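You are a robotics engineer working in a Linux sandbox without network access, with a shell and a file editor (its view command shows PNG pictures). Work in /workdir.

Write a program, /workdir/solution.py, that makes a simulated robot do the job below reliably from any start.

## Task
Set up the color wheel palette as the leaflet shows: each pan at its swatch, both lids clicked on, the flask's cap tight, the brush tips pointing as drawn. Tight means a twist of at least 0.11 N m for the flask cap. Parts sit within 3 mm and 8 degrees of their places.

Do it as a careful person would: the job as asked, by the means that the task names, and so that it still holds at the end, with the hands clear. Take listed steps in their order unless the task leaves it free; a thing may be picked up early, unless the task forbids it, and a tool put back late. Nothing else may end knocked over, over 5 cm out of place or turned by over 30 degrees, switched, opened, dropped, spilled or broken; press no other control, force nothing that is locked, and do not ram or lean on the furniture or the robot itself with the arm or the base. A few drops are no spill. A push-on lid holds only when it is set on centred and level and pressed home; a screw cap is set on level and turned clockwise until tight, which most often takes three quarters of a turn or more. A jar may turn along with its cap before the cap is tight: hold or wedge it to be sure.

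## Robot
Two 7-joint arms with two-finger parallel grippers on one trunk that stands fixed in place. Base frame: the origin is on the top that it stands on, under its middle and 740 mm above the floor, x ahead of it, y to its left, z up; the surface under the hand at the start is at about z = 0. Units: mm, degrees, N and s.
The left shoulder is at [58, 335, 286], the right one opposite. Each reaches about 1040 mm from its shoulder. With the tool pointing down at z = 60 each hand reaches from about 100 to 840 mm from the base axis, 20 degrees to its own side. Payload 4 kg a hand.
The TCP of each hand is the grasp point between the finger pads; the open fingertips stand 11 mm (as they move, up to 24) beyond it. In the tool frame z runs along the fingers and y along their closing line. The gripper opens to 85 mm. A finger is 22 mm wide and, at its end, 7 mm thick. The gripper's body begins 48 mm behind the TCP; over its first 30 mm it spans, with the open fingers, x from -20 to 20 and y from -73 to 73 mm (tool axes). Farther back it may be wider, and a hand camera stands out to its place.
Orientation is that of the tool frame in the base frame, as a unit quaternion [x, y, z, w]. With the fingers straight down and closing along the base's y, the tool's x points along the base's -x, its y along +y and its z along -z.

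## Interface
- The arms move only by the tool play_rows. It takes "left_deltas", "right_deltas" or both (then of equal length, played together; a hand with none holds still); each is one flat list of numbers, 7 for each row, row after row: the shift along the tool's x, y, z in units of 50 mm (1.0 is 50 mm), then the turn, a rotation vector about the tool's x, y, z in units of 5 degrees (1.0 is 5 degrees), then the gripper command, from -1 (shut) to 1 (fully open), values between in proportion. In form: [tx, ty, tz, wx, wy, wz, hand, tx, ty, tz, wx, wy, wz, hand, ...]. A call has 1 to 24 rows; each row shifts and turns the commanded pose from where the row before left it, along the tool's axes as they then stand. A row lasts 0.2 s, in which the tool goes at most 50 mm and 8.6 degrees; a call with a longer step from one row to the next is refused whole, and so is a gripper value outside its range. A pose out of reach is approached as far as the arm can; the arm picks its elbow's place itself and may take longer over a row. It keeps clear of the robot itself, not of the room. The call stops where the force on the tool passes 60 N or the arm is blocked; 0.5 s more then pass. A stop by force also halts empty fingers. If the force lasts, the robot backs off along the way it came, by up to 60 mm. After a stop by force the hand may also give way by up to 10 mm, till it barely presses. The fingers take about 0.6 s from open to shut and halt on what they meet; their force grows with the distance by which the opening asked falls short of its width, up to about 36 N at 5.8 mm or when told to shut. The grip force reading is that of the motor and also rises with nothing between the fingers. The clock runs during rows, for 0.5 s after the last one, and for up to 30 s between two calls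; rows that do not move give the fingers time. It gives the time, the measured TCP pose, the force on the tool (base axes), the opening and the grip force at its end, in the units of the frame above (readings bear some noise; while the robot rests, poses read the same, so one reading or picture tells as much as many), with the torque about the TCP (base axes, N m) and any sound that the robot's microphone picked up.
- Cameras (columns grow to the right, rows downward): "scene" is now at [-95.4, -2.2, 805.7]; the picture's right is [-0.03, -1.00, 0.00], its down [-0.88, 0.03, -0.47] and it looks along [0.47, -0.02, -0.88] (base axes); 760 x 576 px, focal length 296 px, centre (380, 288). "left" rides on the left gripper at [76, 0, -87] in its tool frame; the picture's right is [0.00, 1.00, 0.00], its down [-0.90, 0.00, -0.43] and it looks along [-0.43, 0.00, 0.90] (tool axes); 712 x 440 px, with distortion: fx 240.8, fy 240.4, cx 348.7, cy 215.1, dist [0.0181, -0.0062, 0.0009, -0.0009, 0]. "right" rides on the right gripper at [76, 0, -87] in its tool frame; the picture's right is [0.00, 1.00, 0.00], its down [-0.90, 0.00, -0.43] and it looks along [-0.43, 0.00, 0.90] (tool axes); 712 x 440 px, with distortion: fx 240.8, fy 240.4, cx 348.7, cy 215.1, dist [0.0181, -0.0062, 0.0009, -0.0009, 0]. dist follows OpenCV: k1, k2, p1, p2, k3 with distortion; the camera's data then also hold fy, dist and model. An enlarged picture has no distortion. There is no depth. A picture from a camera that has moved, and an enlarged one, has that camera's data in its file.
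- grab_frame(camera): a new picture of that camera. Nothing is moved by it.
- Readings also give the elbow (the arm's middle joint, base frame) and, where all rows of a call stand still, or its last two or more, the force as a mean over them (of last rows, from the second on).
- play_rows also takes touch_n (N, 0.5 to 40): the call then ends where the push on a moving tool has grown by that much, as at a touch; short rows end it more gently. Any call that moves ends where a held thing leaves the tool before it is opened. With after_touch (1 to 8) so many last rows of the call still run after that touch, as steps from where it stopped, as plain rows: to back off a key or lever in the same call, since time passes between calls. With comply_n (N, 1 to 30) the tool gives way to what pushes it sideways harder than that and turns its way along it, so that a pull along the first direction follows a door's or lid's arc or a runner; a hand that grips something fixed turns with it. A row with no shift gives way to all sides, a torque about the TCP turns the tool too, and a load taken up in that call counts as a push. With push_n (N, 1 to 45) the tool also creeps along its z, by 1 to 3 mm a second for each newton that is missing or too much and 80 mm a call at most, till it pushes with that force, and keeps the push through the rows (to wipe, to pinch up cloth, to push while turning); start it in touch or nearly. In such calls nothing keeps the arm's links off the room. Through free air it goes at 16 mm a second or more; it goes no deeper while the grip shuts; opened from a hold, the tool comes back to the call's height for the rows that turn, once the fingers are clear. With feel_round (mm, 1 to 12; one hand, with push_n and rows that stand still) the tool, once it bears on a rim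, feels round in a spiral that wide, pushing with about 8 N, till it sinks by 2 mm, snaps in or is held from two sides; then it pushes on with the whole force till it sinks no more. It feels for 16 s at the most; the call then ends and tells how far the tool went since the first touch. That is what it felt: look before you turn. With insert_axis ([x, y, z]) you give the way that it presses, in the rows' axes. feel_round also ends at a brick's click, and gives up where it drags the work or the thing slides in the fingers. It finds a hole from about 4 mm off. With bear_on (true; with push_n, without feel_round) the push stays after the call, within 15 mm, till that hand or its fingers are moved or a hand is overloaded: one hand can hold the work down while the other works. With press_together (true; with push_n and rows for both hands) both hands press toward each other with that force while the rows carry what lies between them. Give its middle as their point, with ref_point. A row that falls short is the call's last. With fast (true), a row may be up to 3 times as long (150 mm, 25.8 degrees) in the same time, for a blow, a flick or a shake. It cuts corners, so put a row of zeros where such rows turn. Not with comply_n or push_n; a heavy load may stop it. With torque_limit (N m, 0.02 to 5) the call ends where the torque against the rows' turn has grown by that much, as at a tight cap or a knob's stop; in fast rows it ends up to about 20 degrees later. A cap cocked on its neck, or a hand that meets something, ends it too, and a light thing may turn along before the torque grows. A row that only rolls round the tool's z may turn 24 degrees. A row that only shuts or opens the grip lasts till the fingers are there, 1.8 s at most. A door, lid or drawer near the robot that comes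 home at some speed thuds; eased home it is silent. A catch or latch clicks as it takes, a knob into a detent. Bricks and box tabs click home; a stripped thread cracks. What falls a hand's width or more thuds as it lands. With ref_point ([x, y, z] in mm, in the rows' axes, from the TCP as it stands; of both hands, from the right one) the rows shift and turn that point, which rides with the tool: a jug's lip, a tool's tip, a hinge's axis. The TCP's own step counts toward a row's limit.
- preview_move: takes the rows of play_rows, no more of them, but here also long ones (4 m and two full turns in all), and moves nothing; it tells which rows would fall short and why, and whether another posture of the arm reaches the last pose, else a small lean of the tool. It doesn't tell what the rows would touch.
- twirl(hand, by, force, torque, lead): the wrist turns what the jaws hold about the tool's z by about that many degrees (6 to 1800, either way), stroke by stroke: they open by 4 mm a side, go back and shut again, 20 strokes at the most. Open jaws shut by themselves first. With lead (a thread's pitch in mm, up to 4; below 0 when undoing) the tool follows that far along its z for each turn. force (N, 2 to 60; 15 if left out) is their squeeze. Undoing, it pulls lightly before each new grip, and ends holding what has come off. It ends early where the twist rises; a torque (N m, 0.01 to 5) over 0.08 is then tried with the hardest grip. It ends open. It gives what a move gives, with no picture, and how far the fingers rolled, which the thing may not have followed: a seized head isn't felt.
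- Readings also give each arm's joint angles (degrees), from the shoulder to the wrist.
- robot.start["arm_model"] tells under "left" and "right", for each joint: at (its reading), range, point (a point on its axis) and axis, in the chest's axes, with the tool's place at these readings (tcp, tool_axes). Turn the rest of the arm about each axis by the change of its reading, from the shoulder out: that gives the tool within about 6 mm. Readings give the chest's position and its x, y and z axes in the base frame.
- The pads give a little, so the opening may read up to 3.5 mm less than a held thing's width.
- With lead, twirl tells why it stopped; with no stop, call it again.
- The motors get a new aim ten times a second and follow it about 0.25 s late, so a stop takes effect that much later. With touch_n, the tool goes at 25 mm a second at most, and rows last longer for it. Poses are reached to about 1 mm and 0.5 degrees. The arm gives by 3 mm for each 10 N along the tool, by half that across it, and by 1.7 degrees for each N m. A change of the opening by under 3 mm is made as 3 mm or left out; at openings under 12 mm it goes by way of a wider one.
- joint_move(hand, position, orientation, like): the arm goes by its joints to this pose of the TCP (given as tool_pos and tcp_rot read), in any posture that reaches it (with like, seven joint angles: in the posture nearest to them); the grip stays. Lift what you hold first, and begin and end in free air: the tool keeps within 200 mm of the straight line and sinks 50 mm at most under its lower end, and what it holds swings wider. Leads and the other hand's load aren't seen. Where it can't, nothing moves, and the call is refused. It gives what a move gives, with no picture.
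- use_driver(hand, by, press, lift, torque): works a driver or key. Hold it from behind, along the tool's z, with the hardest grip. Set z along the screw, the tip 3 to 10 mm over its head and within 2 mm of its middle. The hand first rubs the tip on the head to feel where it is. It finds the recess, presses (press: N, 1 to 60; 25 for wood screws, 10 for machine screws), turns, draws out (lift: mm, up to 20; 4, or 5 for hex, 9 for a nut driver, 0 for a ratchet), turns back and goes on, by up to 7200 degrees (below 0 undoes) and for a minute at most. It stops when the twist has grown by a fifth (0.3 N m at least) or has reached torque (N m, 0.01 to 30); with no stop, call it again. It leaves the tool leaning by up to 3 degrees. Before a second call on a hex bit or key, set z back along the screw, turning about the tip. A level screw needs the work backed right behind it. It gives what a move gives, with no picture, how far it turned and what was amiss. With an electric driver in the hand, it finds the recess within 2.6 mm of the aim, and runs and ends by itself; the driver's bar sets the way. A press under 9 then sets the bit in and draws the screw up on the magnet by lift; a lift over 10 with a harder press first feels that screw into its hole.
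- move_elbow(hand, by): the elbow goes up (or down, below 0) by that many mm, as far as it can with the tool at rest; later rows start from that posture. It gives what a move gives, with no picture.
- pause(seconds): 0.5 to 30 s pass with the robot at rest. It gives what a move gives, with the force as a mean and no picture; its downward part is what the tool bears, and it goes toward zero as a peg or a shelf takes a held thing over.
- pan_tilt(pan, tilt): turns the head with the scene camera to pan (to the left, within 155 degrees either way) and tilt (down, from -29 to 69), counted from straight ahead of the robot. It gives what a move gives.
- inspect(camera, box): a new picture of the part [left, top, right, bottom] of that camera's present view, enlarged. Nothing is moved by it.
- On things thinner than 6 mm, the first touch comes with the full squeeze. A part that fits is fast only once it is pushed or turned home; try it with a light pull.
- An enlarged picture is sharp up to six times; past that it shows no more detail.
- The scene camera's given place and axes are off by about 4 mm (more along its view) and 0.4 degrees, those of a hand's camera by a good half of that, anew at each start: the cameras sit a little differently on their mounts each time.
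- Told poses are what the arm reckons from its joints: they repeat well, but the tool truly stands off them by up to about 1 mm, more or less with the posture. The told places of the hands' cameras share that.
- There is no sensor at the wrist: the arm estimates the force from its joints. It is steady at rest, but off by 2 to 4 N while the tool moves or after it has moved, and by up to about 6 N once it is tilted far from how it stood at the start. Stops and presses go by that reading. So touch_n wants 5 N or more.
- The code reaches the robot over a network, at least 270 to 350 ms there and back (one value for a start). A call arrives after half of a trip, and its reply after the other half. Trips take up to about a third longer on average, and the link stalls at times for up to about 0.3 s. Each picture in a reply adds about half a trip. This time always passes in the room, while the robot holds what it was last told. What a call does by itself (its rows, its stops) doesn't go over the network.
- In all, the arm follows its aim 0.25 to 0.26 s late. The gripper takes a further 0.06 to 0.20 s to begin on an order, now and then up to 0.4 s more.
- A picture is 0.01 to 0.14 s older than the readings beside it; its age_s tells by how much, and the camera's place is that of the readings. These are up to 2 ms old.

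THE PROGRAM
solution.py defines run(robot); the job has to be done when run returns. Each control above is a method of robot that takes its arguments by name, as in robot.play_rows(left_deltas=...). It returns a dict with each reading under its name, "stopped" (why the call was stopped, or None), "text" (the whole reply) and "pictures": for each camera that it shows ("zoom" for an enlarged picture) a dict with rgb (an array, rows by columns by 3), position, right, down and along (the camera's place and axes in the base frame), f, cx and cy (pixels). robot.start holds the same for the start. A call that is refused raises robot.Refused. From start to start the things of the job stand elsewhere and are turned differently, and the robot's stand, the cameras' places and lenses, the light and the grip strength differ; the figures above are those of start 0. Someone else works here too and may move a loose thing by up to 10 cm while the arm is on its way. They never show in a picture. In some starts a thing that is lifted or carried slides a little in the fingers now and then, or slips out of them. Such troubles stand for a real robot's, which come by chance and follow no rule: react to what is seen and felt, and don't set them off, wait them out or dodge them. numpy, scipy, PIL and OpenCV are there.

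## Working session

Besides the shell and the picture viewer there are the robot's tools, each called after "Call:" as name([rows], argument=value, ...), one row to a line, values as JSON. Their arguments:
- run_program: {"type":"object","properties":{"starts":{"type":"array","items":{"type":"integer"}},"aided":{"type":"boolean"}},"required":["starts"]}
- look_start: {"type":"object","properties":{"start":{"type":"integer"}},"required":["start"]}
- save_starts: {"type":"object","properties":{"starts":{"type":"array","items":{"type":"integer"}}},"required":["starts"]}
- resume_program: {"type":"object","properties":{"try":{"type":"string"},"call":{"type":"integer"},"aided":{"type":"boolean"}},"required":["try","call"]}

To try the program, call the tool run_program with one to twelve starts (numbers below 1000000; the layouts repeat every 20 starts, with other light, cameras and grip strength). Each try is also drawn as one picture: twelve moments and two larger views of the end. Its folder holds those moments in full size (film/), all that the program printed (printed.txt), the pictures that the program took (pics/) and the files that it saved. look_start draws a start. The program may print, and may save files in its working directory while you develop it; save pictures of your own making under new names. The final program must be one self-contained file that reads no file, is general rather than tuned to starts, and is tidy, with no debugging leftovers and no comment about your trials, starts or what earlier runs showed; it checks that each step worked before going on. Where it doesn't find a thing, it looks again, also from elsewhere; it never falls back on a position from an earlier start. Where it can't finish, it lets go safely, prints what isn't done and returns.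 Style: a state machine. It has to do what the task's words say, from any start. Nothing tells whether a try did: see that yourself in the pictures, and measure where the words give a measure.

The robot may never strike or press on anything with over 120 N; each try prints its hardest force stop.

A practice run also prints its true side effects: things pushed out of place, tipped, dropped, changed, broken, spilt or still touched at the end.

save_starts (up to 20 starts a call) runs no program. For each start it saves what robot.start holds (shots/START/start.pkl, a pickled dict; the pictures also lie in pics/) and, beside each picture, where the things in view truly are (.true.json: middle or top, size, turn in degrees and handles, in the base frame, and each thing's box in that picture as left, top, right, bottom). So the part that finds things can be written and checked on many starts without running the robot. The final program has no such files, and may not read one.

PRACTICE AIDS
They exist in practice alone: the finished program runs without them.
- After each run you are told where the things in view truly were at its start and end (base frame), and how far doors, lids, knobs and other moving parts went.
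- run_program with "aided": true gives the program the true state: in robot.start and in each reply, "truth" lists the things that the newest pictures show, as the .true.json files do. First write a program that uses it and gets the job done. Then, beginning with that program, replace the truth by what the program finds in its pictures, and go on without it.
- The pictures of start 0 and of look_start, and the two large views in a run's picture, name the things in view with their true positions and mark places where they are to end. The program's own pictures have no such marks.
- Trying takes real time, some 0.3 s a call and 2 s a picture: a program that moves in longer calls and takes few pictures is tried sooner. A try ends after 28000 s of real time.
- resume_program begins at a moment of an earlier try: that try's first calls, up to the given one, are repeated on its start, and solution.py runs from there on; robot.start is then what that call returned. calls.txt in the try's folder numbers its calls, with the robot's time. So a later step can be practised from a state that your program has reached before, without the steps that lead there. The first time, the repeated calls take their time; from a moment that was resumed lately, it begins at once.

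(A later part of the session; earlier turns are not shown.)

```bash
cd /workdir && sed -n 520,1100p solution.py
```

```text
WHEEL = wheel_edges()


# ------------------------------------------------------------------ finding things

@dataclass(eq=False)
class Thing:
    kind: Kind
    frame: np.ndarray
    agreement: float
    unlike: dict    # for each tint of its kind, how unlike it looks
    grain: float    # the size of a pixel on it

    @property
    def solid(self):
        return self.kind.body.at(self.frame)

    @property
    def middle(self):
        return apply(self.frame, UP * self.kind.body.size[2] / 2)

    @property
    def tint(self):
        return min(self.unlike, key=self.unlike.get)

    @property
    def oddness(self):
        return self.unlike[self.tint]

    @property
    def merit(self):
        return self.agreement - 0.5 * self.oddness - tilt_of(self.frame) / 300 - 0.18 * (self.kind not in KINDS)

    def pool(self, other):
        """Takes in the colour that another view gives it; the finer view counts more."""
        share = self.grain ** 2 / (self.grain ** 2 + other.grain ** 2)
        self.unlike = {tint: own + share * (other.unlike[tint] - own) for tint, own in self.unlike.items()}

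    def shows_in(self, view):
        return view.sees(apply(self.frame, self.kind.spots)).all()

    def overlaps(self, other):
        return min(self.solid.distance(other.middle), other.solid.distance(self.middle)) < 2

    def lines_up(self, solid, view):
        """Whether the view has the solid where it has this thing."""
        return solid.hides(view.eye, self.middle + 60 * unit(self.middle - view.eye))


def hue_of(colours):
    """Each colour's hue as a pure colour, and how much of it there is (0 for gray, up to 1)."""
    low, high = np.min(colours, -1, keepdims=True), np.max(colours, -1, keepdims=True)
    return (colours - low) / (high - low + 1), np.minimum((high - low) / (0.3 * high + 10), 1)[..., 0]


def unlikeness(colours, wanted, whites=(160, 330)):
    """How unlike the colours are to the wanted ones, when white lies in that range; 0 is alike, 1 quite different."""
    (hue, strength), (wanted_hue, wanted_strength) = hue_of(colours), hue_of(np.array(wanted))
    brightest, dimmest = (np.max(colours, -1) / np.maximum(white, 1) for white in whites)
    shade = np.max(wanted, -1) / 250
    return norm([np.minimum(strength, wanted_strength) * norm(hue - wanted_hue, axis=-1),
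                 0.7 * (strength - wanted_strength),
                 1.5 * (shade - np.clip(shade, dimmest, brightest))], axis=0)


def unlike_paint(colours, paints, white):
    """The unlikeness of colours beside a white; where that is at its limit, the paints may be washed out by glare."""
    unlike = []
    for gain in np.linspace(1, 1.75, 6):
        bright = gain * np.array(paints)
        washed = np.minimum(bright + 0.4 * np.maximum(bright.max(-1, keepdims=True) - 255, 0), 255)
        unlike.append(unlikeness(colours, washed, [white] * 2) + (gain - 1) * np.interp(white, (235, 252), (1.5, 0.2)))
    return np.min(unlike, 0)


def as_thing(kind, view, frame, agreement=0.0):
    """The part with its colour judged; that of a fitted pan by what does not lie in shadow."""
    percentile = 85 if kind is PAN and agreement else 50
    spots, whites = (apply(frame, points) for points in (kind.spots, kind.whites))
    seen, wanted = view.sees(spots), list(kind.tints.values())
    colour = np.percentile(view.colours(spots[seen] if seen.any() else spots), percentile, axis=0)
    unlike = (unlike_paint(colour, wanted, np.percentile(view.colours(whites).max(1), 70)) if len(whites)
              else unlikeness(colour, wanted))
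    if len(kind.ring):
        surround = np.percentile(view.colours(apply(frame, kind.ring)).min(1), 72)
        unlike += np.interp(colour.min() / (surround + 1), (1.02, 1.1), (0.6, 0))
    return Thing(kind, frame, agreement, dict(zip(kind.tints, unlike)), float(view.grain(frame[:3, 3])))


@functools.lru_cache(1)
def patches(view):
    """Compact patches that stand out all around: their middle's pixel, length, width and yaw."""
    whiteness = cv2.GaussianBlur(view.rgb.min(2), (0, 0), 0.6)
    redness = cv2.GaussianBlur(view.rgb[..., 0].astype(np.float32) - view.rgb[..., 1], (0, 0), 2)
    roughness = cv2.morphologyEx(cv2.GaussianBlur(view.rgb, (0, 0), 1), cv2.MORPH_GRADIENT, np.ones((3, 3))).max(2)
    masks = itertools.chain((whiteness > level for level in (*range(14, 80, 6), *range(80, 250, 10))),
                            (redness > level for level in (-65, -50, -38, -28, 45, 65, 85, 110)),
                            (roughness > level for level in (5, 8, 13, 22)))
    found = []
    for mask in masks:
        for outline in cv2.findContours(mask.astype(np.uint8), cv2.RETR_LIST, cv2.CHAIN_APPROX_NONE)[0]:
            if not 36 < len(outline) < 2500:
                continue
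            flat = view.onto(outline[:, 0], 15)[:, :2].astype(np.float32)
            middle, sides, yaw = cv2.minAreaRect(flat)
            if cv2.contourArea(flat) > 0.66 * sides[0] * sides[1] and min(sides) > 5:
                found.append((view.project(np.array([*middle, 15])), max(sides), min(sides),
                              yaw + 90 * (sides[1] > sides[0])))
    return found


def patches_like(view, z, lengths, widths):
    """One place and yaw for each cluster of patches that have the size when at the level z."""
    clusters = []
    scale = (view.eye[2] - z) / (view.eye[2] - 15)
    for pixel, length, width, yaw in patches(view):
        if lengths[0] < length * scale < lengths[1] and widths[0] < width * scale < widths[1]:
            place = view.onto(pixel, z)
            near = [cluster for cluster in clusters if norm(cluster[0][0] - place) < 3.5]
            if near:
                near[0].append((place, yaw))
            else:
                clusters.append([(place, yaw)])
    return [cluster[len(cluster) // 2] for cluster in sorted(clusters, key=len, reverse=True)]


def find_wheel(view):
    """The wheel's frame from its ring of swatches, or None."""
    bearings = np.array([bearing for bearing, _ in PAINTS.values()])
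    colours = np.array([colour for _, colour in PAINTS.values()])
    guesses = np.array([pose(place, yawed(yaw + 90 + flip)) @ pose([-114, 0, 0]) @ pose(rotation=yawed(-bearing))
                        for place, yaw in patches_like(view, WHEEL_TOP, (28, 44), (5, 13))
                        for flip in (0, 180) for bearing in bearings])
    if not len(guesses):
        return None
    swatches, gaps = (apply(guesses, 114 * spokes(bearings + shift)) for shift in (0, 15))
    unlike = unlike_paint(view.colours(swatches), colours, view.colours(gaps).min(-1))
    likeness = (np.maximum(1 - unlike / 0.7, 0) * view.sees(swatches)).sum(1)
    for best in np.argsort(-likeness)[:3]:
        if likeness[best] < 2.5:
            break
        frame = guesses[best]
        frame = best_guess(WHEEL[::5], view, tries(frame, frame[:3, 3], range(-6, 7), range(-6, 7),
                                                   [0], [0], [0], range(-3, 4)))
        for tilt in (0.1, 0.5):
            frame, agreement = fit(WHEEL, view, frame, (3, 3, 5, tilt, tilt, 2), 2)
        if agreement > 0.3:
            return frame
    return None


def by_its_ends(view, frame, turns):
    """A brush's frame slid along the line in which it shows, to where its handle's ends are seen."""
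    middle = apply(frame, [-5, 0, 4.8])
    across = unit(np.cross(middle - view.eye, frame[:3, 0]))
    axes = np.column_stack([frame[:3, 0], across, np.cross(frame[:3, 0], across)])
    guesses = [tries(nudged(frame, np.append(np.zeros(3), frame[:3, 2] * angle), middle), middle,
                     np.arange(-14, 14, 0.7), [0], (0, -2, 2, -4, 4, -7, 7), [0], [0], [0], axes=axes)
               for angle in turns]
    return best_guess(BRUSH.model[np.abs(BRUSH.model["point"][:, 0] + 1) > 50], view, np.concatenate(guesses))


def settle(kind, view, near, scope=1, margin=0.05):
    """The part that lies within scope of the pose near; level, unless leaning agrees better by the margin."""
    few = kind.model[::1 if kind is BRUSH else 1 + len(kind.model) // 110]
    top, steps = UP * kind.patch[0], range(-scope, scope + 1)
    flat = pose(apply(near, top) - top, yawed(yaw_of(near)))
    axes = flat[:3, :3]

    def fitted(guess, leeway, reach=1.5):
        spread = (3, 3, 5, 0.1 if kind is BRUSH else leeway, leeway, 6)
        frame, agreement = fit(kind.model, view, guess, spread, reach, axes)
        if kind is BRUSH:
            return fit(kind.model, view, by_its_ends(view, frame, (0, 180)), spread, 1, axes)
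        return frame, agreement

    def leaning(start, bearing):
        shifts, yaws = (-1.5, 0, 1.5), (-6, 0, 6) if 0 < kind.period < 360 else [0]
        return best_guess(few, view, tries(start, apply(start, top), shifts, shifts, [0], [0], (10, 17, 24), yaws,
                                           axes=axes @ yawed(bearing)))

    guesses = tries(flat, apply(flat, top), steps, steps, [0], [0], [0], kind.yaws, axes=axes)
    frame, agreement = fitted(best_guess(few, view, guesses), 0.2)
    if 0.15 < agreement < 1 - margin:
        start = shifted(frame, apply(flat, top) - apply(frame, top)) if agreement < 0.5 else frame
        guesses = [near, *(leaning(start, bearing) for bearing in range(0, 360, 180 if kind is BRUSH else 45))]
        best, _ = max((fitted(guess, 8, 2) for guess in guesses), key=lambda result: result[1])
        best, better = fitted(best, 8)
        if better > agreement + margin + 0.1 * (kind is BRUSH):
            frame, agreement = best, better
    return as_thing(kind, view, frame, agreement)


def rested(thing, view, wheel):
    """The thing as it would lie on the terraces in the same line of sight, if the view bears that out."""
    kind, frame = thing.kind, thing.frame
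    skin, top = kind.body.skin(1.5), UP * kind.patch[0]
    foot, pixel = skin[skin[:, 2] == 0], view.project(apply(frame, top))
    for _ in range(2):
        heights = ground_under(apply(frame, foot), wheel, 0.1)
        sunk = WHEEL_TOP - apply(frame, foot)[:, 2].min()
        if kind.raised or heights.max() > WHEEL_TOP and sunk < 1:
            break
        if heights.max() > WHEEL_TOP:
            axes, z = frame[:3, :3], frame[2, 3] + sunk
        else:
            *slopes, z = linprog(UP, -(foot + UP), -heights, bounds=(None, None)).x
            axes = yawed(yaw_of(frame)) @ turn(np.cross(np.degrees(np.arcsin(np.clip([*slopes, 0], -1, 1))), UP))
        frame = pose(view.onto(pixel, z + (axes @ top)[2]) - axes @ top, axes)
    if frame is thing.frame:
        return thing
    leeway = 0.2 if tilt_of(frame) < 1 else 2
    frame, agreement = fit(kind.model, view, frame, (3, 3, 0.5, leeway, leeway, 6), 1.5)
    return as_thing(kind, view, frame, thing.agreement) if agreement > 0.6 * thing.agreement else thing


def aligned(thing, frame):
    """Of the poses in which the thing looks the same, the one nearest to the frame."""
    turned = yaw_of(inv(thing.frame) @ frame)
    period = thing.kind.period
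    return thing.frame @ pose(rotation=yawed(turned - wrapped(turned, period) if period else turned))


def centred(held, planned):
    """A part's pose in the tool's frame once the pads have pushed it square and to their middle."""
    pitch = turn_of(held[:3, :3] @ planned[:3, :3].T)[1]
    return pose(held[:3, 3] * (1, 0, 1), turn([0, pitch, 0]) @ planned[:3, :3])


def gripped(kind, view, guess, last, tool, width):
    """The pose of the part in the fingers, and its agreement; it may have slid from the guess and its last pose."""
    def worth(result):
        """The agreement, less something for a shift in depth, which the picture hardly shows."""
        return result[1] - 0.015 * abs((result[0] - guess)[:3, 3] @ unit(guess[:3, 3] - view.eye))

    x, y, _ = apply(inv(tool) @ guess, kind.model["point"]).T
    model, axes = kind.model[(x > 13) | (np.abs(y - np.mean(y)) < width / 2 - 0.6)], tool[:3, :3]
    stayed = max((fit(model, view, each, (2, 1, 0.7, 0.7, 3, 0.7), 2, axes) for each in (guess, last)), key=worth)
    if worth(stayed) > 0.93:
        return stayed
    start = shifted(guess, axes[:, 1] * (axes[:, 1] @ (stayed[0] - guess)[:3, 3]))
    few, pitches = model[::1 + len(model) // 100], np.arange(-4, 5) * (2 if kind is BRUSH else 5)
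    guesses = [best_guess(few, view, tries(start, apply(tool, UP * 20), xs, [0], zs, [0], pitches, [0], axes=axes))
               for xs in np.arange(-9.5, 10).reshape(4, -1) for zs in np.linspace(-6, 7, 12).reshape(4, -1)]
    slid = max((fit(model, view, each, (2, 1, 3, 1, 5, 1), 1.5, axes) for each in guesses), key=worth)
    return slid if worth(slid) > worth(stayed) + 0.05 else stayed


def find_things(view, wheel, kinds):
    """The parts of these kinds that the view shows on this side of the leaflets."""
    found = []
    for kind, ground in itertools.product(kinds, (MAT_TOP / 2, WHEEL_TOP)):
        height, lengths, widths = kind.patch
        for place, yaw in patches_like(view, ground + kind.raised + height, lengths, widths):
            local = apply(inv(wheel), place) * (1, 1, 0)
            if local[0] > LEAFLET_FOOT or (BOARD.distance(local) <= 0) != (ground == WHEEL_TOP):
                continue
            rough = as_thing(kind, view, pose(place - UP * height, yawed(yaw)))
            if rough.oddness < 0.55 and not any(other.merit > 0.75 and rough.overlaps(other) for other in found):
                thing = settle(kind, view, rough.frame, 1 if kind in (PAN, FLASK) else 5)
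                if thing.merit > (0.62 if ground == WHEEL_TOP else 0.54) and thing.shows_in(view):
                    found.append(thing)
    things = []
    for thing in sorted(found, key=lambda thing: 0.3 * (thing.kind is CAP) - thing.merit):
        if not any(thing.overlaps(other) or thing.kind not in KINDS and thing.lines_up(other.solid, view)
                   for other in things):
            things.append(rested(thing, view, wheel))
    return things


def lens_mount(views, wheels):
    """From the wheel as several views have it: how the camera sits off its told place, the wheel, the worst miss."""
    marks = 90 * spokes([0, 90, 180, 270])

    def misses(values):
        mount = pose(values[:3], turn(values[3:6]))
        true = apply(pose([*values[6:8], WHEEL_TOP], yawed(values[8])), marks)
        seen = [apply(view.told @ mount @ inv(view.frame) @ wheel, marks) for view, wheel in zip(views, wheels)]
        return np.append(seen - true, values[:6] * np.repeat([0.1, 1], 3))

    solved = least_squares(misses, [0, 0, 0, 0, 0, 0, *wheels[0][:2, 3], yaw_of(wheels[0])])
    return (pose(solved.x[:3], turn(solved.x[3:6])), pose([*solved.x[6:8], WHEEL_TOP], yawed(solved.x[8])),
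            np.abs(solved.fun).max())


# ------------------------------------------------------------------ kinematics

class Chain:
    """An arm's seven joints; its methods work on many postures at once."""

    def __init__(self, model, chest):
        self.limits = np.array(model["range"], float)
        self.points = apply(chest, model["point"])
        self.axes = unit(np.array(model["axis"]) @ chest[:3, :3].T)
        tool_axes = Rotation.from_matrix(np.transpose(model["tool_axes"])).as_matrix()
        self.tool = chest @ pose(model["tcp"], tool_axes)
        tools, points, axes = self.forward(-np.array([model["at"]]))
        self.tool, self.points, self.axes = tools[0], points[0], axes[0]
        self.shoulder = self.points[1]

    def forward(self, postures):
        """The tool's pose, and a point and the direction of each joint's axis."""
        count = len(postures)
        rotation, origin = np.tile(np.eye(3), (count, 1, 1)), np.zeros((count, 3))
        points, axes = np.empty((count, 7, 3)), np.empty((count, 7, 3))
        for joint, angle in enumerate(np.radians(postures).T[:, :, None, None]):
            cross = np.cross(np.eye(3), self.axes[joint])
            points[:, joint] = rotation @ self.points[joint] + origin
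            axes[:, joint] = rotation @ self.axes[joint]
            rotation = rotation @ (np.eye(3) + np.sin(angle) * cross
                                   + (1 - np.cos(angle)) * cross @ cross)
            origin = points[:, joint] - rotation @ self.points[joint]
        return pose(origin, rotation) @ self.tool, points, axes

    def follow(self, postures, goals, rounds=2):
        """The least joint motion toward the goals, as the arm makes it, and what is missed."""
        for _ in range(rounds):
            tools, points, axes = self.forward(postures)
            twist = goals[:, :3, :3] @ np.swapaxes(tools[:, :3, :3], 1, 2)
            error = np.hstack([(goals[:, :3, 3] - tools[:, :3, 3]) / 300,
                               (twist[:, [2, 0, 1], [1, 2, 0]] - twist[:, [1, 2, 0], [2, 0, 1]]) / 2])
            effect = np.concatenate([np.cross(axes, tools[:, None, :3, 3] - points) / 300, axes], 2)
            square = np.swapaxes(effect, 1, 2) @ effect + 1e-5 * np.eye(6)
            step = (effect @ np.linalg.solve(square, error[..., None]))[..., 0]
            postures = postures + np.clip(np.degrees(step), -25, 25)
        return postures, norm(error, axis=1) * 300

    def reach(self, goals, swivels):
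        """Elbow-up postures for the goals, with the upper arm rolled by the swivels."""
        wrists = apply(goals, [apply(inv(self.tool), self.points[5])])[:, 0]
        toward = wrists - self.shoulder
        postures = np.zeros((len(goals), 7))
        bearing = np.degrees(np.arctan2(toward[:, 1], toward[:, 0])) * np.sign(self.axes[0, 2])
        postures[:, 0], postures[:, 1] = bearing + 0.7 * swivels, 25
        postures[:, 2], postures[:, 3] = swivels, 110
        free = [0, 1, 3]
        for _ in range(8):
            _, points, axes = self.forward(postures)
            effect = np.cross(axes[:, free], points[:, [5]] - points[:, free])
            square = np.swapaxes(effect, 1, 2) @ effect + np.eye(3)
            step = (effect @ np.linalg.solve(square, (wrists - points[:, 5])[..., None]))[..., 0]
            postures[:, free] += np.clip(np.degrees(step), -25, 25)
        forearm = self.forward(postures)[0][:, :3, :3] @ self.tool[:3, :3].T
        rest = np.swapaxes(forearm, 1, 2) @ goals[:, :3, :3] @ self.tool[:3, :3].T
        angles = np.degrees(np.stack([np.arctan2(rest[:, 1, 2], rest[:, 0, 2]),
                                      np.arccos(np.clip(rest[:, 2, 2], -1, 1)),
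                                      np.arctan2(rest[:, 2, 1], -rest[:, 2, 0])], 1))
        postures[:, 4:] = angles * np.sign(self.axes[[4, 5, 6], [2, 1, 2]])
        postures, missed = self.follow(postures, goals)
        return wrapped(postures), missed

    def slack(self, postures):
        """Degrees left to the nearest joint limit or to a stretched-out wrist."""
        room = np.minimum(postures - self.limits[:, 0], self.limits[:, 1] - postures)
        room[:, 3] *= 3
        return np.minimum(room.min(1), 1.5 * np.abs(postures[:, 5]) - 8)


# ------------------------------------------------------------------ the robot

class Setback(Exception):
    """A move or a check did not work out."""


def tip_reach(opening):
    """How far the fingertips stand beyond the TCP."""
    return float(np.interp(opening, [20, 32, 44, 60, 85], [24, 23.2, 21.8, 18.5, 10.7]))


def gripper(opening):
    """The solids of the palm and the fingers, in the tool's frame."""
    tip, half, palm = tip_reach(opening), opening / 2, 64 + opening / 9
    return [block((-20, 20), (-palm, palm), (-78, -48)),
            *(block((-x, x), (side * (half + inner), side * (half + outer)), (tip - top, tip - bottom))
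              for x, inner, outer, bottom, top in ((11, 0, 7, 0, 38), (11, 3, 14, 7, 38), (14, 0, 34, 36, 72))
              for side in (-1, 1))]


WRIST = np.vstack([solid.skin(18) for solid in (
    post(0, 0, 40, (-140, -78)), block((60, 96), (-16, 16), (-115, -80)),
    block((-57, -28), (-25, 25), (-130, -86)), block((-46, 72), (-46, 46), (-165, -140)),
    post(0, 0, 48, (-300, -165)))])
TRUNK = [post(0, 0, 60, (0, 80)), block((0, 80), (-32, 32), (0, 80)), post(0, 0, 35, (0, 800)),
         post(60, 333, 48, (0, 340)), post(60, -333, 48, (0, 340))]
SWIVELS = (-55, -30, -80)
TRAVEL_HEIGHT = 140.0    # of the fingertips; a move by the joints may sink 50 under it
WIDE_OPEN = 85.0


@functools.lru_cache(32)
def hand_points(opening):
    """Points on the hand, and the room that each is given."""
    skin = np.vstack([solid.skin(6) for solid in gripper(opening)])
    return np.vstack([skin, WRIST]), np.repeat([0, 7], [len(skin), len(WRIST)])


def clearance(tools, opening, solids):
    """The hand's least distance from the solids."""
    points, room = hand_points(round(opening))
    points = apply(np.reshape(tools, (-1, 4, 4)), points)
    return min((solid.distance(points) - room).min() for solid in solids)


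class Camera:
    """Takes enlarged pictures, alone or joined to one view."""

    def __init__(self, robot, name):
        self.robot, self.name, self.mount = robot, name, np.eye(4)
        self.whole = View([robot.start["pictures"][name]])

    def look(self, frame, points, tiles):
        """A view of the points, for which the camera stands at frame."""
        self.whole.frame = frame
        size, tiles = self.whole.size, np.array(tiles)
        pixels = np.clip(self.whole.project(points), 0, size)
        stride = 0.96 * (tiles - 1) + 1
        tile = size * min(max(1 / 6, *(np.ptp(pixels, axis=0) / stride / size)), *(1 / stride))
        corner = np.clip((pixels.min(0) + pixels.max(0) - tile * stride) / 2, 0, size - tile * stride)
        pictures = []
        for index in itertools.product(*map(range, tiles)):
            low = np.floor(np.maximum(corner + 0.96 * tile * index, 0))
            box = [*low, *np.minimum(low + np.round(tile), size)]
            pictures.append(self.robot.inspect(camera=self.name, box=list(map(int, box)))["pictures"]["zoom"])
        return View(pictures, self.mount)


def around(place, radius):
    return place + radius * spokes(range(0, 360, 30))


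GROUND = grid(range(20, 561, 30), range(-630, 631, 30), [15])


class Arm:
    """An arm with its hand and camera. It keeps the commanded pose, on which rows build."""

    def __init__(self, robot, side):
        self.robot, self.side, self.sign = robot, side, 1 if side == "left" else -1
        self.reply, self.bias = robot.start, np.eye(4)
        chest = pose(robot.start["chest position"], np.transpose(robot.start["chest axes"]))
        self.chain = Chain(robot.start["arm_model"][side], chest)
        self.camera = Camera(robot, side)
        self.lens = inv(self.tool) @ self.camera.whole.told
        self.aim, self.opening, self.holds, self.heard = self.tool, WIDE_OPEN, None, ""
        self.home = pose([350, self.sign * 500, 280], tool_down(self.sign * 30))

    def read(self, name):
        return self.reply[f"{self.side}_{name}"]

    @property
    def tool(self):
        return pose(self.read("tool_pos"), Rotation.from_quat(self.read("tcp_rot")).as_matrix()) @ self.bias

    @property
    def tip(self):
        return apply(self.tool, UP * tip_reach(self.read("width")))

    def look(self, points, tiles=(1, 1)):
        """A view of the points. The camera's place is told more steadily than the tool's, and corrects that."""
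        view = self.camera.look(self.tool @ self.lens, points, tiles)
        self.bias = self.bias @ inv(self.tool) @ view.told @ inv(self.lens)
        return view.behind([solid.at(self.tool) for solid in gripper(self.read("width") + 2)])

    def gazes(self, place, height, yaws):
        """Poses of the tool, at the height, in which its camera is aimed at the place."""
        tools = pose(rotation=np.array([tool_down(yaw, lean) for yaw in yaws for lean in (0, 20)]))
        eyes, ways = (tools @ self.lens)[:, :3, 3], (tools @ self.lens)[:, :3, 2]
        return shifted(tools, place - eyes - ways * (place[2] - height - eyes[:, 2:]) / ways[:, 2:])

    def vantages(self):
        """Postures from which the hand looks over its side of the table, and how well each shows each GROUND point."""
        places = grid(range(150, 451, 75), self.sign * np.arange(-50, 551, 100), [220])
        axes = [tool_down(yaw, lean) for yaw in range(0, 360, 45) for lean in (0, 25)]
        tools = pose(places[:, None], np.array(axes)).reshape(-1, 4, 4)
        postures, missed = self.chain.reach(tools, np.full(len(tools), SWIVELS[0]))
        good = [n for n in np.flatnonzero((missed < 1) & (self.chain.slack(postures) > 10))
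                if clearance(tools[n], WIDE_OPEN, TRUNK) > 25]
        self.camera.whole.frame, eyes = self.lens, (tools[good] @ self.lens)[:, None, :3, 3]
        seen = self.camera.whole.sees(apply(inv(tools[good]), GROUND), gripper(WIDE_OPEN))
        for solid in TRUNK:
            seen &= ~solid.hides(eyes, GROUND)
        return postures[good], seen * np.interp(unit(eyes - GROUND)[..., 2], (0.6, 0.85), (0, 1))

    def play(self, frames, **options):
        """Moves through the poses; tells whether a touch ended it."""
        for first in range(0, len(frames), 24):
            chunk = frames[first:first + 24]
            steps = inv([self.aim, *chunk[:-1]]) @ chunk
            rows = np.column_stack([steps[:, :3, 3] / 50, turn_of(steps[:, :3, :3]) / 5,
                                    np.full(len(chunk), 2 * self.opening / WIDE_OPEN - 1)])
            self.reply = self.robot.play_rows(**{f"{self.side}_deltas": rows.ravel().tolist()}, **options)
            self.heard += str(self.reply.get("heard") or "")
            stopped, short = self.reply["stopped"], "out of reach" in self.reply["text"]
            self.aim = self.tool if stopped or short else chunk[-1]
            if self.holds and self.read("width") < self.holds - 5:
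                self.holds = None
                raise Setback("it slipped out of the fingers")
            if stopped and "as much as was asked" in stopped:
                return True
            if stopped or short:
                raise Setback(stopped or "a pose is out of reach")
        return False

    def line(self, *goals, step=25.0, spin=0.0, **options):
        """Moves straight from goal to goal, turning by about spin on the way to the last."""
        frames = [self.aim]
        for goal in goals:
            twist = spin if goal is goals[-1] else 0.0
            angle = np.hypot(twist, angle_between(frames[-1], goal))
            count = int(max(norm(goal[:3, 3] - frames[-1][:3, 3]) / step, angle / 7)) + 1
            frames.extend(between(frames[-1], goal, np.arange(1, count + 1) / count, twist))
        return self.play(np.array(frames[1:]), **options)

    def lift(self, by, **options):
        return self.line(shifted(self.aim, UP * by), **options)

    def true_to(self, goal):
        """The pose to command for the goal, given how the tool now stands off its command beyond its play in z."""
        off = (self.aim - self.tool)[:3, 3]
        return shifted(goal, off - UP * np.clip(off[2], -1, 1))

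    def grip(self, opening):
        self.opening, self.holds = float(np.clip(opening, 0, WIDE_OPEN)), None
        self.play(self.aim[None])

    def take(self, width):
        """Shuts the fingers on a thing of that width."""
        self.grip(0)
        if abs(self.read("width") - width) > 3.5:
            raise Setback("the fingers did not close on it")
        self.holds, self.heard = self.read("width"), ""

    def twirl(self, **options):
        """Turns what the fingers hold, stroke by stroke; tells by how much."""
        self.holds = None
        self.reply = self.robot.twirl(hand=self.side, **options)
        self.aim, self.opening = self.tool, self.read("width")
        return abs(self.reply["fingers rolled"])

    def rise(self):
        """Brings the empty hand up to where it can travel, and opens it."""
        if self.tip[2] < TRAVEL_HEIGHT - 15:
            self.lift(TRAVEL_HEIGHT - self.tip[2], step=35)
        if self.opening < WIDE_OPEN:
            self.grip(WIDE_OPEN)

    def postures_at(self, goals):
        postures, missed = self.chain.reach(np.repeat(goals, len(SWIVELS), 0), np.tile(SWIVELS, len(goals)))
        return postures[missed < 1]

    def travel(self, postures, solids):
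        """Goes by the joints to the handiest of the postures that it can reach on a clear way."""
        self.rise()
        slack = self.chain.slack(postures)
        for height in (0, 300) if (slack > 1).any() else ():
            if height:
                self.lift(max(height - self.aim[2, 3], 40), step=35)
            now = np.array(self.read("joint angles"))
            cost = np.abs(postures - now).max(1) + 8 * np.maximum(25 - slack, 0)
            for posture in postures[[index for index in np.argsort(cost) if slack[index] > 1][:6]]:
                way = self.chain.forward(np.linspace(now, posture, 14))[0]
                if clearance(way[1:], WIDE_OPEN, solids) > 5 and self.swing(way[-1], posture):
                    return
        raise Setback("there is no clear way for the arm")

    def swing(self, goal, posture):
        try:
            self.reply = self.robot.joint_move(hand=self.side, position=goal[:3, 3].tolist(), like=posture.tolist(),
                                               orientation=Rotation.from_matrix(goal[:3, :3]).as_quat().tolist())
        except self.robot.Refused:
            return False
        self.aim = self.tool
        if self.reply["stopped"]:
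            raise Setback(self.reply["stopped"])
        return True

    def park(self, solids):
        if norm(self.tool[:3, 3] - self.home[:3, 3]) > 20:
            self.travel(self.postures_at(self.home[None]), solids)
```

```bash
cd /workdir && sed -n 1100,1480p solution.py
```

```text
# ------------------------------------------------------------------ planning a move

@dataclass
class Plan:
    arm: Arm
    grasp: np.ndarray      # the tool in the part's frame
    width: float           # of the part, between the pads
    opening: float         # of the fingers on their way to it
    posture: np.ndarray    # of the arm where it looks at the part
    seat: np.ndarray       # where the part goes
    twist: np.ndarray      # the part in that seat's frame
    spin: float            # the turn about the vertical on the way there
    height: float          # of the part's foot on that way


LEANS = (0, 10, 20, 30, 40, 50, -10, -20, -30)
ASIDES = {PAN: (0, -4, 4, -8, 8), BRUSH: (0, -7, 7, -14, 14)}


def backed(tools, height):
    """The tool drawn back along its own axis by the given height."""
    return shifted(tools, tools[..., :3, 2] / tools[..., 2:3, 2] * np.asarray(height)[..., None])


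def lookouts(tools):
    return backed(tools, TRAVEL_HEIGHT + 24 - tools[..., 2, 3])


def detour(places):
    """The shift ahead that first takes a part lifted at such a place out from beside a shoulder."""
    return np.multiply.outer(np.maximum(240 - places[..., 0], 0) * (abs(places[..., 1]) > 280), [1, 0, 0])


def grasps(thing, wheel, leans=LEANS):
    """The ways to take a part by its sides: the tool on it, its width, a cost, and how it is turned over."""
    kind, size, found = thing.kind, thing.kind.body.size, []
    for yaw, lean, aside in itertools.product(range(0, 360, 180 if kind is BRUSH else 90 if kind.period else 20),
                                              leans, ASIDES.get(kind, [0])):
        width, axes = size[0 if yaw % 180 == 90 else 1], tool_down(yaw, lean)
        corners = grid((-11, 11), np.outer((-1, 1), (width / 2, width / 2 + 11)).ravel(), [0]) @ axes.T
        dip = -corners[:, 2].min()
        highest = 4 if kind is BRUSH else size[2] - 2 + 0.3 * dip
        tip = yawed(yaw) @ [aside, 0, min(kind.hold + max(dip - 1, 0), highest)]
        corners = apply(thing.frame, corners + tip)
        extra = max((ground_under(corners, wheel, 2) + 1.3 - corners[:, 2]).max(), 0) / thing.frame[2, 2]
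        if tip[2] + extra <= highest:
            cost = (abs(lean) * (3 if kind in (CAP, BRUSH) else 0.8 if lean > 0 else 1.2) + 12 * (width > size[1])
                    + 5 * (extra + abs(aside)))
            found.append((pose(tip + UP * extra - axes[:, 2] * tip_reach(width), axes), width, cost, np.eye(4)))
    return found


def tumbles(thing, wheel, face):
    """The grasps in which the tool, by leaning over, gives a tipped part a quarter turn, its face not downward."""
    (length, across, height), found = thing.kind.body.size, []
    for lean, angle in ((55, -90), (-35, 90)):
        for hold, width, cost, _ in grasps(thing, wheel, [lean]):
            quarter = turn(angle * hold[:3, 1])
            if width == length and (quarter @ thing.frame[:3, :3].T @ face)[2] > -0.5:
                found.append((hold, width, cost, pose(UP * across / 2 - quarter @ UP * height / 2, quarter)))
    return found


def presses(thing):
    """The ways to set the shut fingertips on a part's top, in the form of its grasps."""
    top = apply(thing.frame, UP * thing.kind.body.size[2])
    return [(inv(thing.frame) @ pose(top, tool_down(yaw, lean)) @ pose(-UP * tip_reach(0)), 0, abs(lean), np.eye(4))
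            for yaw in range(0, 360, 30) for lean in (0, 20, -20)]


def room_for(thing, frames, solids):
    """The part's least distance from the solids at each of the frames."""
    points = apply(frames, thing.kind.body.skin(8))
    return np.min([solid.distance(points).min(-1) for solid in solids], axis=0)


def free_spots(thing, wheel, solids):
    """Seats on the mat, the roomiest and handiest first, each with the twists in which the part has room there."""
    places = apply(wheel, grid(range(-100, 61, 20), range(-340, 281, 20), [MAT_TOP - WHEEL_TOP]))
    merits = (np.min([np.minimum(solid.distance(places), 55) for solid in solids], axis=0)
              - 0.04 * norm(places - thing.middle, axis=1) - 0.1 * abs(places[:, 0] - 300) - detour(places)[:, 0])
    twists = pose(rotation=yawed(np.arange(0, 360, 30)))
    for _ in range(4):
        place = places[np.argmax(merits)]
        merits[norm(places - place, axis=1) < 50] = -np.inf
        yield pose(place), twists[room_for(thing, pose(place) @ twists, solids) > 10]


def drag_ends(thing, wheel, solids):
    """Where a part could be drawn to without going over an edge, the roomiest first."""
    ends, ways = (np.array([shifted(thing.frame, shift) for shift in around(0, length)]) for length in (25, 8))
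    grounds = ground_under(np.vstack([ends[:, :3, 3], thing.middle]), wheel, 0.1)
    rooms = room_for(thing, ends, solids) + 3 * room_for(thing, ways, solids) - np.abs(grounds[:-1] - grounds[-1])
    return ends[np.argsort(-rooms)[:3]]


def plan_move(arms, thing, ways, seat, twists, height, solids, shunned):
    """The easiest way to bring the thing to the seat, in one of the twists, with its foot at the height; or None."""
    if not len(ways) or not len(twists):
        return None
    holds, widths, hold_costs, overs = map(np.array, zip(*ways))
    options = []
    for arm in arms:
        if arm.sign * thing.frame[1, 3] < -220:
            continue
        chain = arm.chain
        hold, swivel = np.indices((len(holds), len(SWIVELS))).reshape(2, -1)
        picks = thing.frame @ holds[hold]
        postures, missed = chain.reach(picks, np.take(SWIVELS, swivel))
        looking, missed_there = chain.follow(postures, lookouts(picks), 5)
        slack = np.minimum(chain.slack(postures), chain.slack(looking))
        good = np.flatnonzero((np.maximum(missed, missed_there) < 1) & (slack > 4))
        if not len(good):
            continue
        pick, twist, long_way = grid(good, range(len(twists)), range(2)).astype(int).T
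        turned = twists[twist] @ overs[hold[pick]]
        places = seat @ turned @ holds[hold[pick]]
        spins = wrapped(yaw_of(places @ inv(picks[pick])))
        spins -= 360 * np.sign(spins) * long_way
        useful = np.abs(spins) < (270 if len(twists) <= 4 else 130)
        pick, turned, places, spins = (each[useful] for each in (pick, turned, places, spins))
        starts = shifted(picks[pick], UP * (height - thing.frame[2, 3]) + detour(thing.middle))
        ends = shifted(places, UP * (height - seat[2, 3]))
        moving, slack = postures[pick], slack[pick]
        for goals in (*(shifted(starts, -share * detour(thing.middle)) for share in (1, 0.66, 0.33)),
                      *(between(starts, ends, share, spins) for share in np.linspace(0, 1, 13)), places):
            moving, missed = chain.follow(moving, goals, 3)
            slack = np.minimum(slack, np.where(missed < 3, chain.slack(moving), -1))
        costs = (hold_costs[hold[pick]] + 1.2 * np.maximum(20 - slack, 0) + 0.04 * np.abs(spins)
                 + 0.02 * np.abs(looking[pick] - arm.read("joint angles")).max(1) + 2 * (swivel[pick] > 0)
                 + 20 * (arm.sign * (thing.frame[1, 3] - seat[1, 3]) < 0))
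        for other, tool in shunned:
            alike = (15 * (other is arm) * (angle_between(picks, tool) < 25)
                     + 10 * (np.abs(picks[:, :3, 1] @ tool[:3, 1]) > 0.85))
            costs += (alike * (norm((picks - tool)[:, :3, 3], axis=1) < 30))[pick]
        options += [(costs[n], Plan(arm, holds[hold[pick[n]]], widths[hold[pick[n]]], 0, looking[pick[n]],
                                    seat, turned[n], spins[n], height), starts[n], ends[n])
                    for n in np.flatnonzero(slack > 4)]
    return roomiest(sorted(options, key=lambda option: option[0]), thing, solids)


def roomiest(options, thing, solids):
    """Of the options in the order of their cost, the best when the room for the hand counts too."""
    known = {}

    def room(tool, opening):
        key = (np.round(tool, 2) + 0).tobytes(), opening
        if key not in known:
            known[key] = clearance(tool, opening, solids)
        return known[key]

    best, least = None, np.inf
    for cost, plan, start, end in options:
        if cost >= least:
            break
        pick, place = thing.frame @ plan.grasp, plan.seat @ plan.twist @ plan.grasp
        plan.opening = plan.width + (14 if room(pick, plan.width + 14) > 3 else 8)
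        rooms = np.array([room(pick, plan.opening), room(place, plan.width + 7), room(lookouts(pick), WIDE_OPEN) - 5])
        cost += 6 * np.maximum(4 - rooms, 0).sum()
        if cost < least and rooms.min() > 0.3:
            way = [*(shifted(start, -share * detour(thing.middle)) for share in (1, 0.5)),
                   *between(start, end, np.linspace(0, 1, 7), plan.spin)]
            if clearance(way, plan.width, solids) > 0.3:
                best, least = plan, cost
    return best


# ------------------------------------------------------------------ the job

class State(Enum):
    SURVEY = auto()
    CALIBRATE = auto()
    CHOOSE = auto()
    SEARCH = auto()
    APPROACH = auto()
    DRAG = auto()
    GRASP = auto()
    CARRY = auto()
    LAY = auto()
    SEAT = auto()
    RELEASE = auto()
    PRESS = auto()
    SCREW = auto()
    UNSCREW = auto()
    VERIFY = auto()
    RECOVER = auto()
    INSPECT = auto()
    END = auto()


MOST_SETBACKS = 12    # for one step, and for the work between the steps
MOST_INSPECTIONS = 3
TOUCH = 7.0
DRAG_PUSH, LID_PUSH = 8.0, 38.0
CAP_TORQUE, CAP_PITCH = 0.17, 2.4
LEAST_TURN = 270.0    # of a cap that is not cocked


class Job:
    """The state machine. Each state is a method that returns the next state or raises a Setback."""

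    def __init__(self, robot):
        self.robot, self.head = robot, Camera(robot, "scene")
        self.arms = [Arm(robot, side) for side in ("left", "right")]
        self.arm, self.uncalibrated = self.arms[0], self.arms[::-1]
        self.steps, self.things, self.wheel = leaflet(), [], None
        self.step = self.thing = self.plan = None
        self.errand = State.SEAT    # what the plan is for: to seat the part, to lay it aside, or to drag it
        self.face = np.zeros(3)    # the way in which the part's top points, if that is known of a tipped one
        self.taken = self.held = None    # the part in the tool's frame, as it was taken and as it was last seen
        self.spot = None    # where the part was last known to be
        self.shunned, self.looked_from, self.setbacks, self.inspections = [], [], 0, 0

    def run(self):
        state = State.SURVEY
        while state is not State.END:
            try:
                state = getattr(self, state.name.lower())()
            except (Setback, self.robot.Refused) as trouble:
                self.count(state, trouble)
                state = State.RECOVER if self.setbacks < MOST_SETBACKS else State.END
        self.finish()

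    def count(self, state, trouble):
        """Books a setback on the step, or on the whole job when there is no step to go on with."""
        print(f"{self.step.name if self.step else 'palette'}, {state.name.lower()}: {trouble}")
        account = self.step if self.step and self.step.setbacks < MOST_SETBACKS else self
        account.setbacks += MOST_SETBACKS // 2 if state in (State.SURVEY, State.SEARCH) else 1

    # ---- what is known of the table

    def seat_of(self, step):
        return self.wheel @ (step.under.placed @ step.seat if step.under else step.seat)

    def placed(self, *but):
        return [step.kind.body.at(self.wheel @ step.placed) for step in self.steps
                if step.placed is not None and step not in but]

    def solids(self, but=None):
        if self.wheel is None:
            return TRUNK
        return [*(thing.solid for thing in self.things if thing is not but), *self.placed(),
                *(solid.at(self.wheel) for solid in FIXTURES), *TRUNK]

    def height_over(self, thing, seat):
        """The height at which the thing's foot passes all that is on the way to its seat."""
        bend = thing.middle + detour(thing.middle)
        way = np.vstack([np.linspace(bend, end, 30) for end in (thing.middle, seat[:3, 3])])
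        tops = [WHEEL_TOP + 14.5, thing.frame[2, 3], seat[2, 3] + thing.kind.sunk]
        for solid in (*self.placed(), *(other.solid for other in self.things if other is not thing)):
            way[:, 2] = solid.frame[2, 3]
            if solid.distance(way).min() < (110 if thing.kind is BRUSH else 55):
                tops.append(solid.skin(50)[:, 2].max())
        return max(tops) + 12

    def screened(self, view, *but):
        """The view with the rims of the wells and the placed parts in its way."""
        return view.behind([WELLS.at(self.wheel), *self.placed(*but)])

    def is_placed(self, thing, view):
        """Whether the view's thing is a part that sits in its seat, be it misjudged in its depth."""
        steps = [step for step in self.steps if step.placed is not None]
        return any(solid.distance(thing.middle) < (8 if thing.kind is step.kind else 2)
                   or thing.tint == step.tint and thing.lines_up(solid, view)
                   for step, solid in zip(steps, self.placed()))

    def take_stock(self, view):
        """Brings the list of loose parts up to date with the view."""
        view = self.screened(view, *(step.under for step in self.steps if step.placed is None))
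        kinds = KINDS + (self.step.kind.tipped if self.looked_from and self.step else ())
        found = [thing for thing in find_things(view, self.wheel, kinds) if not self.is_placed(thing, view)]
        for old in self.things:
            new = next((thing for thing in found if thing.overlaps(old)), None)
            if new is None and not old.shows_in(view.behind([*self.placed(), *TRUNK])):
                found.append(old)
            elif new is None:
                new = rested(settle(old.kind, view, old.frame, 8), view, self.wheel)
                if new.merit > 0.52 and not any(new.overlaps(thing) for thing in found):
                    found.append(new)
            if new and new.kind is old.kind and norm(new.middle - old.middle) < 4 + 12 * new.grain:
                new.pool(old)
                if old.grain < 0.7 * new.grain:
                    new.frame, new.grain = old.frame, old.grain
        self.things = found

    def parts_for(self, step):
        """The loose parts that suit the step when all of their kind are dealt out by colour; else the tipped ones."""
        wanted = [other for other in self.steps if other.kind is step.kind and other.placed is None]
        things = [thing for thing in self.things if thing.kind is step.kind]
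        costs = np.reshape([min(thing.unlike[other.tint], 0.7) - 0.2 * thing.merit
                            for other in wanted for thing in things], (len(wanted), len(things)))
        return ([things[column] for row, column in zip(*linear_sum_assignment(costs))
                 if wanted[row].tint == step.tint and things[column].unlike[step.tint] < 0.6]
                or [thing for thing in self.things if thing.kind in step.kind.tipped])

    def part_for(self, step):
        """Of the parts that suit the step, the nearest to the spot or else to its seat."""
        place = self.seat_of(step)[:3, 3] if self.spot is None else self.spot
        return min(self.parts_for(step), key=lambda thing: norm(thing.middle - place), default=None)

    # ---- looking

    def park(self, but=None):
        """Takes the hands out of the way, the working one first."""
        for arm in sorted(self.arms, key=lambda arm: arm is not self.arm):
            if arm is not but:
                self.arm = arm
                arm.park(self.solids())

    def go(self, arm, postures):
        """Makes the arm the working one and brings it to one of the postures."""
        self.park(but=arm)
        self.arm = arm
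        arm.travel(postures, self.solids())

    def errands(self, thing, solids):
        """What may be done with the part, best first: each an errand with its plan, or with None if it cannot be."""
        def plan(part, ways, seat, twists, height):
            return plan_move(self.arms, part, ways, seat, twists, height, solids, self.shunned)

        def turn_over(frame, seat, twists):
            part, face = replace(thing, frame=frame), (frame @ inv(thing.frame))[:3, :3] @ self.face
            return plan(part, tumbles(part, self.wheel, face), seat, twists, self.height_over(part, seat) + 15)

        kind, ways = thing.kind, grasps(thing, self.wheel)
        if kind in KINDS:
            seat, twists = self.seat_of(self.step), pose(rotation=yawed(np.arange(0, 360, kind.period or 30)))
            yield State.SEAT, plan(thing, ways, seat, twists, self.height_over(thing, seat))
        spots = list(free_spots(thing, self.wheel, solids))
        for seat, twists in () if kind in KINDS else spots:
            yield State.LAY, turn_over(thing.frame, seat, twists)
        for seat, twists in spots:
            handy = np.array([twist for twist in twists if kind in KINDS or turn_over(seat @ twist, seat, twists)])
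            yield State.LAY, plan(thing, ways, seat, handy, self.height_over(thing, seat))
        for end in () if kind is FLASK else drag_ends(thing, self.wheel, solids):
            yield State.DRAG, plan(thing, presses(thing), end, pose()[None], end[2, 3])

    def head_for_part(self):
        """Plans the part's move, and brings the hand to where that begins."""
        thing = self.thing
        self.spot = thing.middle
        if len(thing.kind.face):
            self.face = thing.frame[:3, :3] @ thing.kind.face
        errand, plan = next((each for each in self.errands(thing, self.solids(thing)) if each[1]), (None, None))
        if plan is None:
            raise Setback("no hand can get at it")
        self.errand, self.plan = errand, plan
        if (plan.arm is not self.arm or np.abs(plan.posture - plan.arm.read("joint angles")).max() > 12
                or norm((lookouts(thing.frame @ plan.grasp) - plan.arm.tool)[:3, 3]) > 30):
            self.go(plan.arm, plan.posture[None])

    def gaze(self, arm, place, radius, height, yaws, tiles=(1, 1)):
        self.go(arm, arm.postures_at(arm.gazes(place, height, yaws)))
        return arm.look(around(place, radius), tiles)

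    def overview(self):
        with contextlib.suppress(Setback):
            self.park()
        self.robot.pan_tilt(pan=0, tilt=62)
        frame = View([self.robot.grab_frame(camera="scene")["pictures"]["scene"]]).told
        return self.head.look(frame, grid((0, 560), (-600, 600), [0]), (3, 2))

    def sweep(self, weights, count):
        """Hands' views, each from a fresh vantage that shows most of the ground that still weighs."""
        for _ in range(count):
            gains = {(arm, index): gain * (1.3 if arm is self.arm else 1) for arm in self.arms
                     for index, gain in enumerate(arm.vantages[1] @ weights) if (arm, index) not in self.looked_from}
            self.looked_from.append(max(gains, key=gains.get))
            arm, index = self.looked_from[-1]
            posture, shown = (each[index] for each in arm.vantages)
            try:
                self.go(arm, posture[None])
            except Setback as trouble:
                print(f"a view is left out: {trouble}")
                continue
            yield arm.look(GROUND[shown * weights >= 0.2 * max(shown * weights)], (2, 2))
            weights = weights * (1 - 0.8 * shown)

    def views(self, spot=None):
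```

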